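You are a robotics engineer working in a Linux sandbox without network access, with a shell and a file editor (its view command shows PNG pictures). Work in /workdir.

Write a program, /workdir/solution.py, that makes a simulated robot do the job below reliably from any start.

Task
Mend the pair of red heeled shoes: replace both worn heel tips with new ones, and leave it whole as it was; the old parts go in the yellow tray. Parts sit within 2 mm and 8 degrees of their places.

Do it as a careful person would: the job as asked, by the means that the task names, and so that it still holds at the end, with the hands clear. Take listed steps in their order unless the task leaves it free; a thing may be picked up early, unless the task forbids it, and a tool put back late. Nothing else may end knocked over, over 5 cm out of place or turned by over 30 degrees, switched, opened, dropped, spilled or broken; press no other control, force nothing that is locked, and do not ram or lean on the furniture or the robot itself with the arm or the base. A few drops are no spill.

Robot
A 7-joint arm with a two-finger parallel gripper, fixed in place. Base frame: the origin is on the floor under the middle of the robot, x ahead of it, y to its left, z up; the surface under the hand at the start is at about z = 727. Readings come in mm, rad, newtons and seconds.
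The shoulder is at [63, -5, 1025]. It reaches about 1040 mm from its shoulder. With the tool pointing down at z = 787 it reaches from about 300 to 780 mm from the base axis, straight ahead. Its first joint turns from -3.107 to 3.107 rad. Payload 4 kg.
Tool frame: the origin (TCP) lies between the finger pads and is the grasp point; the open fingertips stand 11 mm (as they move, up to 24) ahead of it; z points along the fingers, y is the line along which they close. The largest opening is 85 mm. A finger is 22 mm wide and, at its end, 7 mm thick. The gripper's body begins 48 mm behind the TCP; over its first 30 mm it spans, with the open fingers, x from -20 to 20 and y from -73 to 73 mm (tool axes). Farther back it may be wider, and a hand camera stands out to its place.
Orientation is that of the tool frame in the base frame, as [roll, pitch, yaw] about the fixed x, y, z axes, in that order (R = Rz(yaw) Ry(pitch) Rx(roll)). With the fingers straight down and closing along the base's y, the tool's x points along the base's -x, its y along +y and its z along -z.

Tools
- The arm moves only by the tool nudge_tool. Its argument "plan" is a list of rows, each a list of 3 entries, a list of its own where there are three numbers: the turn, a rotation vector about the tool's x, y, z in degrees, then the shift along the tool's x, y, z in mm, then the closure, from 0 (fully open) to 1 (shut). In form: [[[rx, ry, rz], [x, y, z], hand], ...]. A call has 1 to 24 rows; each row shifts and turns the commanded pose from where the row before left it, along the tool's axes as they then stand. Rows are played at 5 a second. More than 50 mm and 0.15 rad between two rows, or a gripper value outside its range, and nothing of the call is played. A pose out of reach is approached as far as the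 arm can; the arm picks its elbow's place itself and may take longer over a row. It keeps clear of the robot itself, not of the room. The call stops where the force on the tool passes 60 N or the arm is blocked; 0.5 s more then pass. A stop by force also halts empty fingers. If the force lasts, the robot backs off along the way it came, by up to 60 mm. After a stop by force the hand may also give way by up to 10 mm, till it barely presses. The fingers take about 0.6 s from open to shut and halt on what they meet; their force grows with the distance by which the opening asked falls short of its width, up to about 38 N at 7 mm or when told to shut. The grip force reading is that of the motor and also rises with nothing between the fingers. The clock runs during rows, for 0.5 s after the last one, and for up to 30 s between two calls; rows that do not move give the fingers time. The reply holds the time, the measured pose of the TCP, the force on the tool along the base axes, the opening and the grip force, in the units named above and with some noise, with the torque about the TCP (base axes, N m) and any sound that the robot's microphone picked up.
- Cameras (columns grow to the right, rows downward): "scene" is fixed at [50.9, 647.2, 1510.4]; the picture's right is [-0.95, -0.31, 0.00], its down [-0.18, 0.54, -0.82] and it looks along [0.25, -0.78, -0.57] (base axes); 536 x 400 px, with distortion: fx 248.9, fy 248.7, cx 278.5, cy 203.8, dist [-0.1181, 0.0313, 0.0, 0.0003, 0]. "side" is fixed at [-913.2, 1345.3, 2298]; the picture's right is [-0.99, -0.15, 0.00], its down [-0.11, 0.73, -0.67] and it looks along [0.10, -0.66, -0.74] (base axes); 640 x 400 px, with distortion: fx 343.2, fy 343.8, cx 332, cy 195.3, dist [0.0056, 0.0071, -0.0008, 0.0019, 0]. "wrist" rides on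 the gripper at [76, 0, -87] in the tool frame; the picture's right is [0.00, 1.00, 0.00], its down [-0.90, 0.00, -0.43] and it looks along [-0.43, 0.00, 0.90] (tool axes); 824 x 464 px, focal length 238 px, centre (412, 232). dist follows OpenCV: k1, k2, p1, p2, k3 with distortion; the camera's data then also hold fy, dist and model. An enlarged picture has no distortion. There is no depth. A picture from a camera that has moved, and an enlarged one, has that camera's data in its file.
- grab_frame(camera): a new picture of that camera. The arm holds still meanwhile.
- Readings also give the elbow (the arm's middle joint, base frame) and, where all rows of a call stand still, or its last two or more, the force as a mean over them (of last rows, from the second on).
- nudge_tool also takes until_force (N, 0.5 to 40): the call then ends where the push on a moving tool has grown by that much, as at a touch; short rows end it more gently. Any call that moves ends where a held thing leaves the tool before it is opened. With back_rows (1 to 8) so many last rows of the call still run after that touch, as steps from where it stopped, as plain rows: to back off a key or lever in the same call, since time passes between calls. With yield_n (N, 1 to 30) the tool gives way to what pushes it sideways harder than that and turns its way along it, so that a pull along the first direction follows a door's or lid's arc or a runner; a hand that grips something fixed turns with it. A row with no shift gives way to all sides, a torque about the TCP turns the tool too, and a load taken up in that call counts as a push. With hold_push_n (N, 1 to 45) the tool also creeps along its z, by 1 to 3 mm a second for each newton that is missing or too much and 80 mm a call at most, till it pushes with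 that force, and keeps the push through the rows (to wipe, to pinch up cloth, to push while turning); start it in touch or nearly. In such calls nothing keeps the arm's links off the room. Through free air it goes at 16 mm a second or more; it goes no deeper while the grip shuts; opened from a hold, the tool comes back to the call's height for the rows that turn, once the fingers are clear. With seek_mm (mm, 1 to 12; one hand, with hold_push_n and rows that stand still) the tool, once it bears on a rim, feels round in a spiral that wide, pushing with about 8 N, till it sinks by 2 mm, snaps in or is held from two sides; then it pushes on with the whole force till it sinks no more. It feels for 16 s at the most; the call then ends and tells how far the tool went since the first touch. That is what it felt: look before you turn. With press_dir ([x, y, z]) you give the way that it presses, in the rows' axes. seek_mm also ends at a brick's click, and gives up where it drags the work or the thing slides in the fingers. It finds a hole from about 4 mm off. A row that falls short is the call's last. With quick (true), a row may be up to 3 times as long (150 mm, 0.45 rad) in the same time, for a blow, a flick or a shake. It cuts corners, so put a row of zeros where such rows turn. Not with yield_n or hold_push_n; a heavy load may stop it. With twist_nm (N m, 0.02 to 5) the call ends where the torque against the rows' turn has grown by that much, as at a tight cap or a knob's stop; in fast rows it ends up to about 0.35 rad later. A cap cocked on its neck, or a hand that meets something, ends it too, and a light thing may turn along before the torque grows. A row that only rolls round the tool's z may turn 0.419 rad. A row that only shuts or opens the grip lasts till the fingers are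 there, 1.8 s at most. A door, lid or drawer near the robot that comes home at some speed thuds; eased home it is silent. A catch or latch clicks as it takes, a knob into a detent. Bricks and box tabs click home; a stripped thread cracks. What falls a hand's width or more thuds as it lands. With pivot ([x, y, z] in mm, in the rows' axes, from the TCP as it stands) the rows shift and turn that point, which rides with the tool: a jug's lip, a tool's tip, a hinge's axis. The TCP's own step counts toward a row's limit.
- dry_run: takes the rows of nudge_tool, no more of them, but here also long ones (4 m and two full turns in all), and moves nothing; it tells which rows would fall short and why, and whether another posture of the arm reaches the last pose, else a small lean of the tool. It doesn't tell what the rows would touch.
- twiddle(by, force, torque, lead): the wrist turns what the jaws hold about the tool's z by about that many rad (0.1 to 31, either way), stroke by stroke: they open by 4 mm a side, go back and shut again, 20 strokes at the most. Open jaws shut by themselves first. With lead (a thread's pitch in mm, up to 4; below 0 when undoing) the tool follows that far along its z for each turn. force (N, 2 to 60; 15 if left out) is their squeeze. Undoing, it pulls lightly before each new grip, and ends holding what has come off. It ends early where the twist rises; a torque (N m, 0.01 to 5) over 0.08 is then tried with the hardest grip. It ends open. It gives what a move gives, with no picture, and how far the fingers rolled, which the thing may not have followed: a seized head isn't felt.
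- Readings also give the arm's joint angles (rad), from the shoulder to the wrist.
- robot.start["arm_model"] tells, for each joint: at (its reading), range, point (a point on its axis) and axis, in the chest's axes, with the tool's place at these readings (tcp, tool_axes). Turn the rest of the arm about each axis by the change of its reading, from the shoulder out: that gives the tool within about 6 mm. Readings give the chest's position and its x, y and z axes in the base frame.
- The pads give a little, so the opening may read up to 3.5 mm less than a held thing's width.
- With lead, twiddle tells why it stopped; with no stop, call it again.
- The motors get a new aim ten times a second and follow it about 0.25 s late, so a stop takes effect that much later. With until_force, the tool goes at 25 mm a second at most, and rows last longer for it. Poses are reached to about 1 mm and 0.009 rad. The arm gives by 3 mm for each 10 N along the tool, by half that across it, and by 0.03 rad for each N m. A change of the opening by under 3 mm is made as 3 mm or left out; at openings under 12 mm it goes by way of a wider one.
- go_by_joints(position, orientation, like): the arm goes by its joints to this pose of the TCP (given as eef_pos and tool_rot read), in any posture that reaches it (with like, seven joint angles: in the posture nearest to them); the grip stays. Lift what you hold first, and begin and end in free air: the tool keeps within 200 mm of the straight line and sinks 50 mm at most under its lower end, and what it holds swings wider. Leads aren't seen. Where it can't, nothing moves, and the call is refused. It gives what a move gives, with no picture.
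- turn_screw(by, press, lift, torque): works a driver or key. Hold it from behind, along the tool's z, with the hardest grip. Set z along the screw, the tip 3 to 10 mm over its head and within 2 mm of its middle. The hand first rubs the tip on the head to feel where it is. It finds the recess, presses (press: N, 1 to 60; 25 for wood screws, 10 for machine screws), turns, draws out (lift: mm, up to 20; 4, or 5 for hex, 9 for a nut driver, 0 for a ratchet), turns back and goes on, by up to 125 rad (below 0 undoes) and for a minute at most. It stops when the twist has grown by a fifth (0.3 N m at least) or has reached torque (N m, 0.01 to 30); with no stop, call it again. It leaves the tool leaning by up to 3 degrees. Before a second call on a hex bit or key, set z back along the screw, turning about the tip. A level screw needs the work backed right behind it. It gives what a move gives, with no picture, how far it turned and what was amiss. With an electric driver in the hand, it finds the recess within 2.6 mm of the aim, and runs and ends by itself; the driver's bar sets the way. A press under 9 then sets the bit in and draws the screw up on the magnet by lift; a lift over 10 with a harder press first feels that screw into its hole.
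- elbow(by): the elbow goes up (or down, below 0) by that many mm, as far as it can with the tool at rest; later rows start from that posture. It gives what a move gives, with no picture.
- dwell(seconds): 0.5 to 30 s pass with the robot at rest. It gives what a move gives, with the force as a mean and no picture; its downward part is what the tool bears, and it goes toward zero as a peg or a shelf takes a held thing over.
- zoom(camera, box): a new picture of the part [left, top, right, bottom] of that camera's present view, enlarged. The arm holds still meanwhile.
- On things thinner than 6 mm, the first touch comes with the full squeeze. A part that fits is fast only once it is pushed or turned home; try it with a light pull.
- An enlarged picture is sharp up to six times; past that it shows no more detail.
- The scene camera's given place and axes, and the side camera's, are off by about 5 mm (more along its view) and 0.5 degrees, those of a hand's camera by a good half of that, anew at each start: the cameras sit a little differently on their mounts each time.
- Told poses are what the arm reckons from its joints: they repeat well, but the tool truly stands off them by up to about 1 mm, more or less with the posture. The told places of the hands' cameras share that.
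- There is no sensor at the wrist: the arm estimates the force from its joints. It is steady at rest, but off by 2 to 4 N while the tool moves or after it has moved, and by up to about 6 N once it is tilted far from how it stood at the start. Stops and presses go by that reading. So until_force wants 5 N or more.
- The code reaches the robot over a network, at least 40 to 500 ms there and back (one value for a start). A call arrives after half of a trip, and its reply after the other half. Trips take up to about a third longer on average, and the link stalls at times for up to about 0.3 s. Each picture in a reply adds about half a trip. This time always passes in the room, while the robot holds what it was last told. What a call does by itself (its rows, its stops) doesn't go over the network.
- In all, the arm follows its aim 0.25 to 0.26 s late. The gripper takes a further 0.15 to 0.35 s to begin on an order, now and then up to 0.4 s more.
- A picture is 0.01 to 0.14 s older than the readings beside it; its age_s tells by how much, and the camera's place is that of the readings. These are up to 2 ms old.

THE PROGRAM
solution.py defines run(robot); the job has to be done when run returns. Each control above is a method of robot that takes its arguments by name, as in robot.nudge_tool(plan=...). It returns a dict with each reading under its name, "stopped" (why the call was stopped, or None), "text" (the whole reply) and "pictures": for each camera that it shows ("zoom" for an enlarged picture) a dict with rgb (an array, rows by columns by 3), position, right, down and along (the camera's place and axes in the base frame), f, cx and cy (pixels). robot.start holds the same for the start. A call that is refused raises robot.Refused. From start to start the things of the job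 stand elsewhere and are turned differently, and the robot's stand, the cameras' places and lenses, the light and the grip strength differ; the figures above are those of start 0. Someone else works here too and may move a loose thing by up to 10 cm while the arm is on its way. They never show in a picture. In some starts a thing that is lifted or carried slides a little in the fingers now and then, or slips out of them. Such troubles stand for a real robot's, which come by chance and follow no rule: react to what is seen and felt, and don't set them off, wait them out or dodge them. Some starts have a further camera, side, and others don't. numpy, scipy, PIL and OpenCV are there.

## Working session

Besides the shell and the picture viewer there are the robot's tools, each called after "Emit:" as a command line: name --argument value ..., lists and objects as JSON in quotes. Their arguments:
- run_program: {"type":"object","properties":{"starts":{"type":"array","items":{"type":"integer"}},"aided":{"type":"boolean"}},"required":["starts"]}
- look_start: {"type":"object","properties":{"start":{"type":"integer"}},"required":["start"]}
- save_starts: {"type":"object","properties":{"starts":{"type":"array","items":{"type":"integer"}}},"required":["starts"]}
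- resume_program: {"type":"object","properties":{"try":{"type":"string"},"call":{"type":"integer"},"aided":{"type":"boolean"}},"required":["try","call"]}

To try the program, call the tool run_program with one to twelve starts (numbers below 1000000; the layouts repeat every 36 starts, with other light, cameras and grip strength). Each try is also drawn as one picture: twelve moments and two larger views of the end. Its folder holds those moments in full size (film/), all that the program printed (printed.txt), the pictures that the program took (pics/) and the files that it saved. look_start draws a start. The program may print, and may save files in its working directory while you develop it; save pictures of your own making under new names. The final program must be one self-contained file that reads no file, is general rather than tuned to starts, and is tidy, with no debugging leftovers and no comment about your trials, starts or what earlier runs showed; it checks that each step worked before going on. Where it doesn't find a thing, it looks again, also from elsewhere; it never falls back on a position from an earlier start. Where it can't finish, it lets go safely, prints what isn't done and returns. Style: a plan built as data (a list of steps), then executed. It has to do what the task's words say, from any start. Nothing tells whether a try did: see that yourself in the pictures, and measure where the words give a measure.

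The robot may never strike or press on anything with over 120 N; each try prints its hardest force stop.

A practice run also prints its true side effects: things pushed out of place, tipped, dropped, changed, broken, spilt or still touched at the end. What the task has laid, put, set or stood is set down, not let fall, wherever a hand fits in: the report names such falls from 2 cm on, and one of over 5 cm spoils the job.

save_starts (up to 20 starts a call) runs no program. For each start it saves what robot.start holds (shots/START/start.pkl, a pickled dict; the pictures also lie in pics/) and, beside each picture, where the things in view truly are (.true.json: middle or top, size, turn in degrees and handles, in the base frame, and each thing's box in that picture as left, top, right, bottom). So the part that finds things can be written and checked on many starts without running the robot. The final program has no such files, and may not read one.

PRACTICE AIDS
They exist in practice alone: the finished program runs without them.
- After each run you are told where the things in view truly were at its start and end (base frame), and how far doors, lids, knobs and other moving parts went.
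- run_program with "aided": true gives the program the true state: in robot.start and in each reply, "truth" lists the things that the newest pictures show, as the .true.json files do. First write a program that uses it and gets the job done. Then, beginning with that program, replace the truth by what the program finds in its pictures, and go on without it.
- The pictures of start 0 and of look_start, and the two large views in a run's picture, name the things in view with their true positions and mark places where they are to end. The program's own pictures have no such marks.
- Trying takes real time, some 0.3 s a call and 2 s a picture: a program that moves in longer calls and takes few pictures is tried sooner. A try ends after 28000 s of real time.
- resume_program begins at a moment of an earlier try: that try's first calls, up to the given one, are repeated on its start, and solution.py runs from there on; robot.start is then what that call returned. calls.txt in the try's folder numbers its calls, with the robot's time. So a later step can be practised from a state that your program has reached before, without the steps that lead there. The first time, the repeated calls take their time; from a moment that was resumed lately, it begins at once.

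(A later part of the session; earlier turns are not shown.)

Emit:
run_program --starts '[105,106,107,108,109,110,111,112,113,114,115,116]'

```text
start 105: the program ran to its end; ended at 195 s after 114 calls; force stops 0; side effects: none; picture: runs/053_start105/film.png
truly, at the start (base frame, mm): black heel tip middle [679.0, 343.0, 734.0], turned -153.0 degrees; black heel tip middle [509.0, 266.0, 734.0], turned -140.0 degrees; worn heel tip middle [605.0, 36.0, 864.0], turned 1.0 degrees; worn heel tip middle [603.0, 140.0, 864.0], turned 1.0 degrees; scrap top [630.0, -112.0, 728.0], turned -89.0 degrees; yellow tray middle [630.0, -112.0, 738.0], turned -89.0 degrees
truly, at the end (base frame, mm): black heel tip middle [605.0, 36.0, 864.0], turned 1.0 degrees; black heel tip middle [603.0, 140.0, 864.0], turned 1.0 degrees; worn heel tip middle [656.0, -111.0, 738.0], turned 1.0 degrees; worn heel tip middle [596.0, -112.0, 738.0], turned 1.0 degrees; scrap top [630.0, -112.0, 728.0], turned -89.0 degrees; yellow tray middle [630.0, -112.0, 738.0], turned -89.0 degrees; blue centre cleat middle [543.0, 404.0, 742.0], turned -89.0 degrees; short orange stud middle [542.0, 450.0, 744.0], turned -89.0 degrees
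Both heels have new tips, and the worn ones are in the yellow tray.

start 106: the program ran to its end; ended at 198 s after 126 calls; force stops 0; side effects: none; picture: runs/053_start106/film.png
truly, at the start (base frame, mm): black heel tip middle [625.0, 386.0, 732.0], turned -61.0 degrees; black heel tip middle [543.0, 176.0, 732.0], turned -138.0 degrees; worn heel tip middle [622.0, 46.0, 862.0], turned 4.0 degrees; worn heel tip middle [615.0, 150.0, 862.0], turned 4.0 degrees; scrap top [656.0, -100.0, 726.0], turned -86.0 degrees
truly, at the end (base frame, mm): black heel tip middle [623.0, 46.0, 862.0], turned 4.0 degrees; black heel tip middle [615.0, 150.0, 862.0], turned 4.0 degrees; worn heel tip middle [688.0, -99.0, 736.0], turned 4.0 degrees; worn heel tip middle [623.0, -100.0, 735.0], turned 4.0 degrees; scrap top [656.0, -100.0, 726.0], turned -86.0 degrees; yellow tray middle [656.0, -100.0, 736.0], turned -86.0 degrees; blue centre cleat middle [540.0, 410.0, 740.0], turned -86.0 degrees; short orange stud middle [536.0, 456.0, 742.0], turned -86.0 degrees
Trying again: the worn tip did not come off in the fingers.
Both heels have new tips, and the worn ones are in the yellow tray.

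start 107: the program ran to its end; ended at 350 s after 192 calls; force stops 0; side effects: none; picture: runs/053_start107/film.png
truly, at the start (base frame, mm): black heel tip middle [579.0, 106.0, 732.0], turned -22.0 degrees; black heel tip middle [681.0, 393.0, 733.0], turned 121.0 degrees; worn heel tip middle [637.0, 118.0, 863.0], turned 4.0 degrees; worn heel tip middle [631.0, 222.0, 863.0], turned 4.0 degrees; scrap top [669.0, -28.0, 727.0], turned -86.0 degrees; yellow tray middle [669.0, -28.0, 737.0], turned -86.0 degrees
truly, at the end (base frame, mm): black heel tip middle [638.0, 118.0, 863.0], turned 4.0 degrees; black heel tip middle [631.0, 222.0, 863.0], turned 4.0 degrees; worn heel tip middle [640.0, -31.0, 737.0], turned 4.0 degrees; worn heel tip middle [702.0, -27.0, 737.0], turned 4.0 degrees; scrap top [669.0, -28.0, 727.0], turned -86.0 degrees; yellow tray middle [669.0, -28.0, 737.0], turned -86.0 degrees; blue centre cleat middle [558.0, 483.0, 742.0], turned -86.0 degrees; short orange stud middle [555.0, 529.0, 743.0], turned -86.0 degrees
Both heels have new tips, and the worn ones are in the yellow tray.

start 108: the program ran to its end; ended at 153 s after 112 calls; force stops 0; side effects: none; picture: runs/053_start108/film.png
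truly, at the start (base frame, mm): black heel tip middle [481.0, 397.0, 737.0], turned -137.0 degrees; black heel tip middle [561.0, 347.0, 736.0], turned -11.0 degrees; worn heel tip middle [490.0, 86.0, 867.0], turned 3.0 degrees; worn heel tip middle [485.0, 190.0, 867.0], turned 3.0 degrees; scrap top [520.0, -60.0, 731.0], turned -87.0 degrees; yellow tray middle [520.0, -60.0, 741.0], turned -87.0 degrees
truly, at the end (base frame, mm): black heel tip middle [485.0, 190.0, 867.0], turned 3.0 degrees; black heel tip middle [490.0, 87.0, 868.0], turned 3.0 degrees; worn heel tip middle [549.0, -59.0, 741.0], turned 3.0 degrees; worn heel tip middle [488.0, -63.0, 741.0], turned 3.0 degrees; scrap top [520.0, -60.0, 731.0], turned -87.0 degrees; yellow tray middle [520.0, -60.0, 741.0], turned -87.0 degrees; blue centre cleat middle [416.0, 452.0, 745.0], turned -87.0 degrees; short orange stud middle [414.0, 498.0, 747.0], turned -87.0 degrees
Both heels have new tips, and the worn ones are in the yellow tray.

start 109: the program ran to its end; ended at 230 s after 133 calls; force stops 0; side effects: none; picture: runs/053_start109/film.png
truly, at the start (base frame, mm): black heel tip middle [630.0, 77.0, 733.0], turned 178.0 degrees; black heel tip middle [541.0, 38.0, 733.0], turned 76.0 degrees; worn heel tip middle [599.0, -112.0, 863.0], turned -2.0 degrees; worn heel tip middle [602.0, -8.0, 863.0], turned -2.0 degrees; scrap top [616.0, -261.0, 727.0], turned -92.0 degrees
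truly, at the end (base frame, mm): black heel tip middle [599.0, -112.0, 864.0], turned -2.0 degrees; black heel tip middle [603.0, -8.0, 863.0], turned -2.0 degrees; worn heel tip middle [642.0, -261.0, 738.0], turned -2.0 degrees; worn heel tip middle [585.0, -260.0, 738.0], turned -2.0 degrees; scrap top [616.0, -261.0, 727.0], turned -92.0 degrees; yellow tray middle [616.0, -261.0, 737.0], turned -92.0 degrees; blue centre cleat middle [556.0, 258.0, 742.0], turned -92.0 degrees; short orange stud middle [558.0, 304.0, 743.0], turned -92.0 degrees
Both heels have new tips, and the worn ones are in the yellow tray.

start 110: the program ran to its end; ended at 264 s after 152 calls; force stops 0; side effects: none; picture: runs/053_start110/film.png
truly, at the start (base frame, mm): black heel tip middle [480.0, 88.0, 737.0], turned 178.0 degrees; black heel tip middle [573.0, 280.0, 737.0], turned 69.0 degrees; worn heel tip middle [633.0, 56.0, 867.0], turned 49.0 degrees; worn heel tip middle [555.0, 125.0, 867.0], turned 49.0 degrees; scrap top [759.0, -25.0, 731.0], turned -41.0 degrees
truly, at the end (base frame, mm): black heel tip middle [633.0, 57.0, 866.0], turned 48.0 degrees; black heel tip middle [555.0, 125.0, 866.0], turned 49.0 degrees; worn heel tip middle [781.0, -9.0, 741.0], turned 138.0 degrees; worn heel tip middle [736.0, -51.0, 741.0], turned 49.0 degrees; scrap top [759.0, -25.0, 731.0], turned -41.0 degrees; yellow tray middle [759.0, -25.0, 741.0], turned -41.0 degrees; blue centre cleat middle [320.0, 259.0, 745.0], turned -41.0 degrees; short orange stud middle [285.0, 289.0, 747.0], turned -41.0 degrees
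Trying again: the tip is no longer where it lay.
Both heels have new tips, and the worn ones are in the yellow tray.

start 111: the program ran to its end; ended at 195 s after 127 calls; force stops 0; side effects: none; picture: runs/053_start111/film.png
truly, at the start (base frame, mm): black heel tip middle [564.0, 191.0, 749.0], turned -35.0 degrees; black heel tip middle [488.0, -30.0, 749.0], turned 34.0 degrees; worn heel tip middle [551.0, -122.0, 878.0], turned -6.0 degrees; worn heel tip middle [561.0, -19.0, 878.0], turned -6.0 degrees; scrap top [559.0, -272.0, 743.0], turned -96.0 degrees; short orange stud middle [536.0, 296.0, 759.0], turned -96.0 degrees; blue centre cleat middle [531.0, 251.0, 757.0], turned -96.0 degrees; short orange stud middle [540.0, 342.0, 759.0], turned -96.0 degrees; short orange stud middle [544.0, 388.0, 759.0], turned -96.0 degrees; short orange stud middle [549.0, 434.0, 759.0], turned -96.0 degrees
truly, at the end (base frame, mm): black heel tip middle [561.0, -19.0, 878.0], turned -6.0 degrees; black heel tip middle [552.0, -122.0, 879.0], turned -5.0 degrees; worn heel tip middle [587.0, -272.0, 753.0], turned -6.0 degrees; worn heel tip middle [529.0, -268.0, 753.0], turned -5.0 degrees; scrap top [559.0, -272.0, 743.0], turned -96.0 degrees; yellow tray middle [559.0, -272.0, 753.0], turned -96.0 degrees; blue centre cleat middle [531.0, 251.0, 757.0], turned -96.0 degrees; short orange stud middle [536.0, 296.0, 759.0], turned -96.0 degrees
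Trying again: the tip is no longer where it lay.
Both heels have new tips, and the worn ones are in the yellow tray.

start 112: the program ran to its end; ended at 161 s after 114 calls; force stops 0; side effects: none; picture: runs/053_start112/film.png
truly, at the start (base frame, mm): black heel tip middle [521.0, 230.0, 747.0], turned -102.0 degrees; black heel tip middle [683.0, 213.0, 747.0], turned 51.0 degrees; worn heel tip middle [538.0, -80.0, 877.0], turned -3.0 degrees; worn heel tip middle [544.0, 24.0, 877.0], turned -3.0 degrees; scrap top [553.0, -229.0, 741.0], turned -93.0 degrees
truly, at the end (base frame, mm): black heel tip middle [539.0, -80.0, 877.0], turned -3.0 degrees; black heel tip middle [544.0, 24.0, 877.0], turned -3.0 degrees; worn heel tip middle [580.0, -230.0, 751.0], turned -3.0 degrees; worn heel tip middle [521.0, -227.0, 751.0], turned -3.0 degrees; scrap top [553.0, -229.0, 741.0], turned -93.0 degrees; yellow tray middle [553.0, -229.0, 751.0], turned -93.0 degrees; blue centre cleat middle [503.0, 291.0, 756.0], turned -93.0 degrees; short orange stud middle [505.0, 337.0, 757.0], turned -93.0 degrees
Both heels have new tips, and the worn ones are in the yellow tray.

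start 113: the program ran to its end; ended at 204 s after 124 calls; force stops 0; side effects: none; picture: runs/053_start113/film.png
truly, at the start (base frame, mm): black heel tip middle [495.0, -114.0, 733.0], turned 5.0 degrees; black heel tip middle [462.0, -173.0, 733.0], turned 109.0 degrees; worn heel tip middle [423.0, -298.0, 862.0], turned -47.0 degrees; worn heel tip middle [498.0, -227.0, 862.0], turned -47.0 degrees; scrap top [330.0, -416.0, 726.0], turned -137.0 degrees; yellow tray middle [330.0, -416.0, 736.0], turned -137.0 degrees
truly, at the end (base frame, mm): black heel tip middle [498.0, -227.0, 862.0], turned -47.0 degrees; black heel tip middle [423.0, -299.0, 862.0], turned -47.0 degrees; worn heel tip middle [347.0, -435.0, 737.0], turned -46.0 degrees; worn heel tip middle [305.0, -390.0, 737.0], turned -47.0 degrees; scrap top [330.0, -416.0, 726.0], turned -137.0 degrees; yellow tray middle [330.0, -416.0, 736.0], turned -137.0 degrees; blue centre cleat middle [653.0, -5.0, 741.0], turned -137.0 degrees; short orange stud middle [686.0, 27.0, 742.0], turned -137.0 degrees
Both heels have new tips, and the worn ones are in the yellow tray.

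start 114: the program ran to its end; ended at 329 s after 173 calls; force stops 0; side effects: none; picture: runs/053_start114/film.png
truly, at the start (base frame, mm): black heel tip middle [569.0, -138.0, 735.0], turned -128.0 degrees; black heel tip middle [627.0, 99.0, 735.0], turned -24.0 degrees; worn heel tip middle [668.0, -126.0, 865.0], turned 39.0 degrees; worn heel tip middle [602.0, -45.0, 865.0], turned 39.0 degrees; scrap top [778.0, -227.0, 729.0], turned -51.0 degrees; blue centre cleat middle [392.0, 126.0, 744.0], turned -51.0 degrees; short orange stud middle [363.0, 161.0, 745.0], turned -51.0 degrees; short orange stud middle [334.0, 197.0, 745.0], turned -51.0 degrees; short orange stud middle [305.0, 233.0, 745.0], turned -51.0 degrees; short orange stud middle [276.0, 269.0, 745.0], turned -51.0 degrees
truly, at the end (base frame, mm): black heel tip middle [668.0, -126.0, 865.0], turned 39.0 degrees; black heel tip middle [603.0, -45.0, 865.0], turned 39.0 degrees; worn heel tip middle [798.0, -207.0, 738.0], turned 38.0 degrees; worn heel tip middle [751.0, -244.0, 738.0], turned -50.0 degrees; scrap top [778.0, -227.0, 729.0], turned -51.0 degrees; yellow tray middle [778.0, -227.0, 739.0], turned -51.0 degrees; blue centre cleat middle [392.0, 126.0, 744.0], turned -51.0 degrees; short orange stud middle [363.0, 161.0, 745.0], turned -51.0 degrees
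Trying again: the tip is no longer where it lay.
Trying again: a new tip slipped out of the fingers.
Both heels have new tips, and the worn ones are in the yellow tray.

start 115: the program ran to its end; ended at 174 s after 127 calls; force stops 0; side effects: none; picture: runs/053_start115/film.png
truly, at the start (base frame, mm): black heel tip middle [558.0, 312.0, 750.0], turned -23.0 degrees; black heel tip middle [635.0, 375.0, 750.0], turned -176.0 degrees; worn heel tip middle [573.0, 30.0, 879.0], turned 5.0 degrees; worn heel tip middle [564.0, 133.0, 879.0], turned 5.0 degrees; scrap top [608.0, -116.0, 743.0], turned -85.0 degrees
truly, at the end (base frame, mm): black heel tip middle [564.0, 134.0, 879.0], turned 5.0 degrees; black heel tip middle [573.0, 30.0, 879.0], turned 5.0 degrees; worn heel tip middle [637.0, -114.0, 754.0], turned 5.0 degrees; worn heel tip middle [577.0, -119.0, 754.0], turned 6.0 degrees; scrap top [608.0, -116.0, 743.0], turned -85.0 degrees; yellow tray middle [608.0, -116.0, 753.0], turned -85.0 degrees; blue centre cleat middle [484.0, 392.0, 758.0], turned -85.0 degrees; short orange stud middle [480.0, 438.0, 759.0], turned -85.0 degrees
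Both heels have new tips, and the worn ones are in the yellow tray.

start 116: the program ran to its end; ended at 218 s after 133 calls; force stops 0; side effects: none; picture: runs/053_start116/film.png
truly, at the start (base frame, mm): black heel tip middle [392.0, 434.0, 732.0], turned -72.0 degrees; black heel tip middle [275.0, 533.0, 732.0], turned -100.0 degrees; worn heel tip middle [488.0, 288.0, 862.0], turned 45.0 degrees; worn heel tip middle [415.0, 362.0, 862.0], turned 45.0 degrees; scrap top [607.0, 198.0, 726.0], turned -45.0 degrees; blue centre cleat middle [189.0, 512.0, 740.0], turned -45.0 degrees; short orange stud middle [157.0, 544.0, 742.0], turned -45.0 degrees; short orange stud middle [125.0, 577.0, 742.0], turned -45.0 degrees
truly, at the end (base frame, mm): black heel tip middle [488.0, 288.0, 862.0], turned 44.0 degrees; black heel tip middle [415.0, 362.0, 862.0], turned 44.0 degrees; worn heel tip middle [626.0, 216.0, 736.0], turned 44.0 degrees; worn heel tip middle [583.0, 175.0, 736.0], turned 44.0 degrees; scrap top [607.0, 198.0, 726.0], turned -45.0 degrees; yellow tray middle [607.0, 198.0, 736.0], turned -45.0 degrees; blue centre cleat middle [189.0, 512.0, 740.0], turned -45.0 degrees; short orange stud middle [157.0, 544.0, 742.0], turned -45.0 degrees
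Both heels have new tips, and the worn ones are in the yellow tray.
```

```bash
cd /workdir && ls && wc -l src/* && ./sm 053 | head -80
```

```text
build.sh
dev
lg
pics
runs
shots
sm
solution.py
src
src_040
src_051
start0
v
  122 src/a_head.py
  338 src/b_vision.py
  172 src/c_find.py
  184 src/d_space.py
  313 src/e_robot.py
  226 src/f_plan.py
  519 src/g_job.py
 1874 total
105 snap 2 thud 0 press 0 lay 0 stretch 0 elbow 0 short 0 maxF 2.1 z ['149.4', '149.7'] misfit 0.03 held []
106 snap 2 thud 0 press 0 lay 0 stretch 0 elbow 0 short 0 maxF 29.6 z ['149.6', '150.7'] misfit 0.01 held [('6.82', '0.17', '0.81'), ('2.60', '0.36', '0.82')]
107 snap 2 thud 0 press 1 lay 3 stretch 0 elbow 0 short 0 maxF 30.6 z ['151.7', '149.7', '150.1'] misfit 0.07 held [('5.63', '0.01', '0.65'), ('6.37', '0.59', '0.44'), ('11.09', '0.60', '0.43')]
108 snap 2 thud 0 press 0 lay 0 stretch 0 elbow 0 short 0 maxF 19.7 z ['148.9', '149.7'] misfit 0.02 held []
109 snap 2 thud 0 press 0 lay 1 stretch 0 elbow 0 short 0 maxF 21.7 z ['148.8', '150.1'] misfit 0.02 held [('4.36', '0.04', '0.80')]
110 snap 2 thud 0 press 0 lay 1 stretch 0 elbow 0 short 0 maxF 24.1 z ['150.2', '149.9'] misfit 0.10 held []
111 snap 2 thud 0 press 0 lay 0 stretch 0 elbow 0 short 0 maxF 25.1 z ['149.6', '149.5'] misfit 0.02 held []
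112 snap 2 thud 0 press 0 lay 0 stretch 0 elbow 1 short 0 maxF 23.6 z ['149.7', '150.'] misfit 0.02 held []
113 snap 2 thud 0 press 1 lay 0 stretch 0 elbow 0 short 0 maxF 31.4 z ['149.3', '151.2', '149.5'] misfit 0.02 held [('4.87', '0.06', '0.79')]
114 snap 2 thud 0 press 0 lay 1 stretch 0 elbow 0 short 0 maxF 3.8 z ['149.3', '149.5'] misfit 0.03 held []
115 snap 2 thud 0 press 1 lay 0 stretch 0 elbow 0 short 0 maxF 39.6 z ['153.9', '150.2', '150.2'] misfit 0.01 held []
116 snap 2 thud 0 press 0 lay 1 stretch 0 elbow 0 short 0 maxF 26.6 z ['150.', '150.4'] misfit 0.02 held [('9.36', '0.48', '0.36'), ('8.71', '0.38', '0.32')]
```

```bash
cd /workdir && cat src/a_head.py src/b_vision.py
```

```text
"""Replace the worn heel tips of a pair of shoes.

Lengths are in mm, angles in rad. A pose is a 4 x 4 matrix. The tip's own frame
lies in the middle of its tread, x toward the straight edge, z away from the pins.
The bench frame lies on the bench top midway between the heels, x toward the toes.
"""
import contextlib
import functools
import itertools
from dataclasses import dataclass

import cv2
import numpy as np
from scipy import ndimage, sparse
from scipy.spatial.transform import Rotation

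X, Y, Z = np.eye(3)

# Heel tip: a D-shaped plate with two pins below it and five ribs on its tread.
RADIUS = 17.0
THICK = 9.0
BEVEL = 0.7
PIN_X, PIN_RADIUS, PIN_END = (-7.0, 8.0), 2.05, 20.3
RIB_X, RIB_WIDTH, RIB_HALF = (-7.25, -2.25, 2.75, 7.75, 12.75), 1.95, 12.1
HOLE_RADIUS = 2.75
SQUASH = 0.045  # share by which the rubber gives in a full grip

# Shoe stand.
BENCH_HEIGHT = 730.0  # rough; the true height is measured
HEEL_GAP = 104.0
TREAD_HEIGHT = 149.8

LEFT, RIGHT = 1, -1
WORN, NEW, BARE = "worn", "new", "bare"


class Mishap(Exception):
    """Something went amiss that another attempt may put right."""


class Trouble(Exception):
    """A step cannot be done."""


@dataclass(eq=False)
class Tip:
    """A tip that lies about, and how well the picture bore it out."""
    kind: str
    frame: np.ndarray
    quality: float = 0.0


@dataclass
class Tray:
    """The tray as seen: the share of its outline that showed, and a yellowness that parts it from the bench."""
    frame: np.ndarray
    share: float
    level: float


@dataclass
class Hold:
    """A tip in the fingers; grasp is the tool's pose in the tip's frame."""
    kind: str
    grasp: np.ndarray
    width: float


# ---------------------------------------------------------------- geometry

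def unit(v):
    return v / np.maximum(np.linalg.norm(v, axis=-1, keepdims=True), 1e-9)


def wrap(angle):
    return (angle + np.pi) % (2 * np.pi) - np.pi


def rot(vector):
    return Rotation.from_rotvec(vector).as_matrix()


def rotvec(matrix):
    return Rotation.from_matrix(matrix).as_rotvec()


def pose(place=(0, 0, 0), axes=np.eye(3)):
    result = np.eye(4)
    result[:3, :3], result[:3, 3] = axes, place
    return result


def inverse(frame):
    return pose(-frame[:3, :3].T @ frame[:3, 3], frame[:3, :3].T)


def apply(frame, points):
    return np.asarray(points, float) @ frame[:3, :3].T + frame[:3, 3]


def shifted(frame, by):
    return pose(frame[:3, 3] + by, frame[:3, :3])


def heading(frame):
    return np.arctan2(frame[1, 0], frame[0, 0])


def apart(a, b):
    """Distance and angle between two poses."""
    return np.linalg.norm(a[:3, 3] - b[:3, 3]), np.linalg.norm(rotvec(a[:3, :3].T @ b[:3, :3]))


def is_near(a, b, gap, turn):
    return bool(np.less(apart(a, b), (gap, turn)).all())


def finger_reach(width):
    """How far the fingertips stand ahead of the TCP at this opening."""
    return np.sqrt(57.5 ** 2 - (width / 2 - 5.7) ** 2) - 33.0


# ---------------------------------------------------------------- pictures

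class View:
    """A picture with its camera's pose; mount corrects the told pose."""

    def __init__(self, picture, mount=np.eye(4)):
        axes = np.array([picture["right"], picture["down"], picture["along"]], float).T
        self.frame = pose(picture["position"], rot(rotvec(axes))) @ mount
        self.eye = self.frame[:3, 3]
        self.f = picture["f"]
        self.centre = np.array([picture["cx"], picture["cy"]]) - 0.5
        self.rgb = np.ascontiguousarray(picture["rgb"])
        self.size = np.array(self.rgb.shape[1::-1])

    def tone(self):
        """Log colours, in which dark and bright things show alike contrast."""
        return np.log(cv2.GaussianBlur(self.rgb.astype(np.float32), (0, 0), 1.0) + 12)

    def project(self, points):
        local = (points - self.eye) @ self.frame[:3, :3]
        return self.centre + self.f * local[..., :2] / np.maximum(local[..., 2:], 1e-3)

    def scale(self, point):
        """Pixels per mm at this point."""
        return self.f / max((point - self.eye) @ self.frame[:3, 2], 1e-3)

    def inside(self, pixels, margin=0):
        return ((pixels >= margin) & (pixels <= self.size - 1 - margin)).all(-1)

    def read(self, image, pixels):
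        grid = np.clip(pixels, -1e4, 1e4).astype(np.float32)
        return cv2.remap(image, grid, None, cv2.INTER_LINEAR, borderMode=cv2.BORDER_REPLICATE)

    def patch(self, points, spacing):
        """Log colours on a grid of points that lie so many mm apart, and where it is in view."""
        pixels = self.project(points)
        middle = points[points.shape[0] // 2, points.shape[1] // 2]
        blur = 0.35 * spacing * min(self.scale(middle), 20)
        image = np.log(cv2.GaussianBlur(self.rgb.astype(np.float32), (0, 0), max(blur, 0.5)) + 12)
        return self.read(image, pixels), self.inside(pixels)


def plane_grid(frame, xs, ys):
    gx, gy = np.meshgrid(xs, ys, indexing="ij")
    return apply(frame, np.stack([gx, gy, 0 * gx], -1))


def peaks(score, size, count):
    """Indices of the highest local maxima."""
    found = np.argwhere(score == ndimage.maximum_filter(score, size))
    return found[np.argsort(-score[tuple(found.T)])[:count]]


# ---------------------------------------------------------------- edge models
# A model maps the eye's place (in the thing's frame) to rows of edge samples:
# point, tangent, polarity (1: brighter on the left, seen from outside; 0: either)
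# and the part that the sample belongs to.

OUTLINE, CREASE, MARK, PIN = range(4)


def edge_rows(points, tangents, polarity, part):
    rows = np.empty((len(points), 8))
    rows[:, :3], rows[:, 3:6], rows[:, 6], rows[:, 7] = points, tangents, polarity, part
    return rows


def segment(a, b, count, polarity=0, part=MARK):
    a, b = np.array(a, float), np.array(b, float)
    return edge_rows(a + np.outer((np.arange(count) + 0.5) / count, b - a), unit(b - a), polarity, part)


def circle(centre, radius, count, polarity):
    angle = np.arange(count) * 2 * np.pi / count
    out = np.stack([np.cos(angle), np.sin(angle), 0 * angle], -1)
    return edge_rows(centre + radius * out, np.cross(Z, out), polarity, MARK)


def d_outline(radius):
    """Points round the D, anticlockwise, with their outward normals."""
    angle = np.linspace(np.pi / 2, 3 * np.pi / 2, 26)
    arc = np.stack([np.cos(angle), np.sin(angle), 0 * angle], -1)
    side = np.linspace(2, radius - 1.5, 7)[:, None] * X
    front = np.linspace(1.5 - radius, radius - 1.5, 16)[:, None] * Y
    points = np.vstack([radius * arc, side - radius * Y, front + radius * X, side[::-1] + radius * Y])
    return points, np.vstack([arc, [-Y] * 7, [X] * 16, [Y] * 7])


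RIM, RIM_OUT = d_outline(RADIUS - BEVEL)
RIBS = np.vstack([segment((x + s * RIB_WIDTH / 2, -s * RIB_HALF, 0), (x + s * RIB_WIDTH / 2, s * RIB_HALF, 0), 6, 1)
                  for x in RIB_X for s in (1, -1)]
                 + [segment((x + s * 0.1, s * RIB_HALF, 0), (x - s * 0.1, s * RIB_HALF, 0), 1, 1)
                    for x in RIB_X for s in (1, -1)])


def over_plate(points, margin=0.0):
    x, y = points[..., 0], points[..., 1]
    return (np.hypot(np.minimum(x, 0), y) < RADIUS + margin) & (x < RADIUS + margin)


def plate_edges(eye):
    """The plate's silhouette, and the creases between faces that are both in sight."""
    rows = []
    tangent = np.cross(Z, RIM_OUT)
    for height, normal in ((-BEVEL, Z), (BEVEL - THICK, -Z)):
        points = RIM + height * Z
        sight = unit(eye - points)
        face, wall = sight @ normal > 0, (sight * RIM_OUT).sum(1) > 0
        graze = unit(np.cross(tangent, sight))
        graze *= np.sign((graze * (RIM_OUT + normal)).sum(1))[:, None]
        crease = face & wall
        points = points + BEVEL * np.where(crease[:, None], unit(RIM_OUT + normal), graze)
        rows.append(edge_rows(points, tangent, 0, np.where(crease, CREASE, OUTLINE))[face | wall])
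    sight = unit(eye)
    across = unit(np.cross(Z, sight))
    count = int(round(4 * np.hypot(*sight[:2])))
    for out in (across, -across):
        corner = (RADIUS - BEVEL) * (out if out[0] < 0 else X + np.sign(out[1]) * Y) + BEVEL * out
        rows.append(segment(corner - Z, corner - (THICK - 1) * Z, count, 0, OUTLINE))
    return np.vstack(rows)


def pin_edges(eye):
    """Those flanks of the pins that the plate does not hide."""
    sight = unit(eye)
    across = unit(np.cross(Z, sight)) * PIN_RADIUS
    count = int(round(4 * np.hypot(*sight[:2])))
    rows = np.vstack([segment(x * X + s * across - (THICK + 1) * Z, x * X + s * across - (PIN_END - 2) * Z, count, 0, PIN)
                      for x in PIN_X for s in (-1, 1)])
    if eye[2] > -THICK:
        sight = eye - rows[:, :3]
        rows = rows[~over_plate(rows[:, :3] + sight * (-THICK - rows[:, 2:3]) / sight[:, 2:], 1.0)]
    return rows


def worn_tip_edges(eye):
    return np.vstack([plate_edges(eye), pin_edges(eye)])


def new_tip_edges(eye):
    ribs = RIBS if unit(eye)[2] > 0.3 else RIBS[:0]
    return np.vstack([worn_tip_edges(eye), ribs])


def bare_heel_edges(eye):
    """The heel's face, in the frame of the tip that belongs on it."""
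    rows = plate_edges(eye + THICK * Z)
    rows = np.vstack([rows[rows[:, 2] > -2]] + [circle(x * X, HOLE_RADIUS, 24, -1) for x in PIN_X])
    rows[:, 2] -= THICK
    return rows


def pad_edges(width):
    """The pale flanks of both finger pads, in the tool's frame."""
    low, high = finger_reach(width) - 37.5, finger_reach(width) - 4
    rows = []
    for side in (-1, 1):
        near, far = sorted(side * (width / 2 + np.array([1.55, 6.75])))
        rows += [segment((11, far, low + 1), (11, far, high), 14, 1),
                 segment((11, near, high), (11, near, low + 1), 14, 1),
                 segment((11, near + 0.8, low), (11, far - 0.8, low), 8, 1)]
    return np.vstack(rows)


# ---------------------------------------------------------------- model fitting

def edge_probe(view, frame, rows, reach):
    """Look across each model edge, up to reach mm, for the nearest strong edge in the picture.

    Returns the points, their normals in the picture, and the offsets (mm) and strengths found.
    """
    points = apply(frame, rows[:, :3])
    scale = view.scale(points.mean(0))
    pixels = view.project(points)
    along = unit(view.project(points + 0.1 * rows[:, 3:6] @ frame[:3, :3].T) - pixels)
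    left = np.stack([along[:, 1], -along[:, 0]], -1)
    pitch = max(reach * scale / 12, 0.7)
    count = int(np.ceil(reach * scale / pitch)) + 1
    steps = np.arange(-count, count + 1) * pitch
    line = pixels[:, None] + steps[:, None] * left[:, None]
    profile = sum(view.read(view.tone, line + k * 0.4 * scale * along[:, None]) for k in (-1, 0, 1)) / 3
    slope = ndimage.gaussian_filter1d(profile, max(0.12 * scale / pitch, 0.6), axis=1, order=1) * scale / pitch
    signed = np.maximum(slope.mean(2) * rows[:, 6:7], 0)
    strength = np.where(rows[:, 6:7] != 0, signed, np.sqrt((slope ** 2).mean(2)))
    before, here, after = strength[:, :-2], strength[:, 1:-1], strength[:, 2:]
    merit = np.where((here > before) & (here >= after), here / (here + 0.25), 0)
    best = np.argmax(merit * np.exp(-(steps[1:-1] / scale / reach) ** 2), 1)
    before, here, after, merit = (a[np.arange(len(rows)), best] for a in (before, here, after, merit))
    fine = np.clip(0.5 * (before - after) / np.minimum(before - 2 * here + after, -1e-6), -0.5, 0.5)
    return points, left * (1 / scale), (steps[1:-1][best] + fine * pitch) / scale, merit * view.inside(pixels, 2)


UPRIGHT = (5, 5, 8, 0.001, 0.001, 0.2)  # the slack of a thing that cannot tilt


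def nudged(frame, step):
    """The frame shifted by step[:3] and turned about its origin by step[3:], in base axes."""
    return pose(frame[:3, 3] + step[:3], rot(step[3:]) @ frame[:3, :3])


def fit(views, model, frame, slack, reaches):
    """Refine a pose so that the model's edges meet those in the pictures.

    slack: how far the first guess may be off, as three shifts and three turns in
    base axes, or as a matrix whose rows are the restraints.
    """
    guess = frame
    restraint = np.diag(1 / np.array(slack, float)) if np.ndim(slack) == 1 else slack
    for reach in reaches:
        slopes, offsets, weights = [], [], []
        for view in views:
            rows = model(apply(inverse(frame), view.eye))
            points, normal, offset, merit = edge_probe(view, frame, rows, reach)
            pixels = view.project(points)
            shift = np.stack([((view.project(points + 0.01 * axis) - pixels) * normal).sum(1) * 100
                              for axis in (X, Y, Z)], -1)
            slopes.append(np.hstack([shift, np.cross(points - frame[:3, 3], shift)]))
            offsets.append(offset)
            weights.append(merit * np.where(rows[:, 7] == CREASE, 0.3, 1))
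        slopes, offsets, weights = np.vstack(slopes), np.hstack(offsets), np.hstack(weights)
        gone = np.hstack([frame[:3, 3] - guess[:3, 3], rotvec(frame[:3, :3] @ guess[:3, :3].T)])
        step = np.zeros(6)
        for width in (1.0, 0.5, 0.3):
            spread = max(width * reach, 0.15)
            weight = weights / (1 + ((offsets - slopes @ step) / spread) ** 2) ** 2 / max(0.5 * reach, 0.4) ** 2
            step = np.linalg.solve(slopes.T @ (slopes * weight[:, None]) + restraint.T @ restraint,
                                   slopes.T @ (weight * offsets) - restraint.T @ restraint @ gone)
        frame = nudged(frame, step)
    return frame


def support(view, model, frame, parts=(OUTLINE, MARK, PIN)):
    """For each edge sample of these parts, its normal in the picture and how well the picture bears it out."""
    rows = model(apply(inverse(frame), view.eye))
    rows = rows[np.isin(rows[:, 7], parts)]
    if not len(rows):
        return np.eye(2), np.zeros(2)
    _, normal, offset, merit = edge_probe(view, frame, rows, 1.0)
    return normal, np.minimum(merit * 2.5, 1) * np.exp(-(offset / 0.45) ** 2)


def agreement(view, model, frame, parts=(OUTLINE, MARK, PIN)):
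    """How well the picture bears out the model's edges, from 0 to 1."""
    return float(support(view, model, frame, parts)[1].mean())


def likeness(view, model, frame):
    """Agreement in which the weakest direction counts for half, so that two parallel lines do not pass for a tip."""
    normal, borne = support(view, model, frame)
    weights = (normal @ circle(0 * Z, 1, 24, 0)[:, :2].T) ** 2 + 1e-12
    return float(borne.mean() + (borne @ weights / weights.sum(0)).min()) / 2


def scan(view, model, frame, shifts, tolerance=0.6):
    """The best of many shifts of a pose, and how strong the edges under the model are there."""
    rows = model(apply(inverse(frame), view.eye))
    rows = rows[rows[:, 7] != CREASE]
    points = apply(frame, rows[:, :3])
    scale = view.scale(points.mean(0))
    along = unit(view.project(points + 0.1 * rows[:, 3:6] @ frame[:3, :3].T) - view.project(points))
    across = tolerance * scale * np.stack([along[:, 1], -along[:, 0]], -1)
    soft = cv2.GaussianBlur(view.tone, (0, 0), 0.5 * tolerance * scale)
    pixels = view.project(points + shifts[:, None])
    step = view.read(soft, pixels + across) - view.read(soft, pixels - across)
    step = np.where(rows[:, 6] != 0, step.mean(2) * rows[:, 6], np.sqrt((step ** 2).mean(2)))
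    score = (step / (np.abs(step) + 0.12) * view.inside(pixels)).mean(1)
    return score.max(), shifted(frame, shifts[np.argmax(score)])


def lattice(axes, spans, step):
    """Shifts that fill a box along the given axes (rows)."""
    return np.array(list(itertools.product(*[np.arange(-s, s + 0.01, step) for s in spans]))) @ np.array(axes)


def frame_along(z_axis):
    x_axis = unit(np.cross(Y if abs(z_axis[1]) < 0.9 else X, z_axis))
    return np.array([x_axis, np.cross(z_axis, x_axis), z_axis]).T


class Sketches:
    """A tip's edge directions as seen from every side, for finding it in any posture."""

    HALF, PLAY = 27, 12
    MIDDLE = -THICK / 2 * Z
    TILTS = ((0, 0.9, 6), (0.9, 2.0, 6), (2.0, 2.85, 2), (2.85, np.pi, 4))  # from, to, and guesses in that range

    def __init__(self, model, sides=170, spins=32):
        self.model, self.axes = model, []
        side = 2 * self.HALF + 1
        cells, values = [], []
        for k in range(sides):
            height, angle = 1 - (2 * k + 1) / sides, k * np.pi * (3 - np.sqrt(5))
            toward = np.append(np.sqrt(1 - height ** 2) * np.array([np.cos(angle), np.sin(angle)]), height)
            rows = model(self.MIDDLE + 250 * toward)
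            weight = np.array([1, 0.3, 0.7, 0.7])[rows[:, 7].astype(int)]
            weight /= np.sqrt(100 * weight.sum())
            for spin in np.arange(spins) * 2 * np.pi / spins:
                axes = rot(spin * Z) @ frame_along(toward).T
                points, tangents = (rows[:, :3] - self.MIDDLE) @ axes.T, rows[:, 3:6] @ axes.T
                spot = np.round(points[:, :2] * 250 / (250 - points[:, 2:])).astype(int) + self.HALF
                cell = 2 * (spot[:, 0] * side + spot[:, 1])
                twice = 2 * np.arctan2(tangents[:, 1], tangents[:, 0])
                cells.append(np.hstack([cell, cell + 1]))
                values.append(np.hstack([-weight * np.cos(twice), -weight * np.sin(twice)]))
                self.axes.append(axes)
        self.axes = np.array(self.axes)
        starts = np.cumsum([0] + [len(c) for c in cells])
        self.bank = sparse.csr_matrix((np.hstack(values).astype(np.float32), np.hstack(cells), starts),
                                      (len(cells), 2 * side * side))

    def guesses(self, view, near):
        """The likeliest poses of a tip about this point, some for each way that it may lie."""
        facing = pose(near, frame_along(unit(view.eye - near)))
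        span = np.arange(-self.HALF - self.PLAY, self.HALF + self.PLAY + 0.1, 0.5)
        tone, _ = view.patch(plane_grid(facing, span, span), 0.5)
        dx, dy = (ndimage.gaussian_filter(tone, (0.8, 0.8, 0), order) * 2 for order in ((1, 0, 0), (0, 1, 0)))
        field = np.stack([(dx * dx - dy * dy).mean(2), 2 * (dx * dy).mean(2)], -1)
        field /= (dx * dx + dy * dy).mean(2)[..., None] + 0.07 ** 2
        field = cv2.GaussianBlur(field, (0, 0), 1.3)[::2, ::2]
        side = 2 * self.HALF + 1
        offsets = [(i, j) for i in range(0, 2 * self.PLAY + 1) for j in range(i % 2, 2 * self.PLAY + 1, 2)]
        windows = np.stack([field[i:i + side, j:j + side].ravel() for i, j in offsets], 1)
        axes = facing[:3, :3] @ self.axes
        tilt, score = np.arccos(np.clip(axes[:, 2, 2], -1, 1)), self.bank @ windows
        ranking = np.argsort(-score.max(1))
        for least, most, count in self.TILTS:
            found = []
            for k in ranking[(least <= tilt[ranking]) & (tilt[ranking] <= most)]:
                middle = apply(facing, np.append(np.array(offsets[score[k].argmax()]) - self.PLAY, 0))
                guess = pose(middle - axes[k] @ self.MIDDLE, axes[k])
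                if not any(gap < 3 and turn < 0.33 for gap, turn in (apart(guess, other) for other in found)):
                    found.append(guess)
                if len(found) == count:
                    break
            yield from found
```

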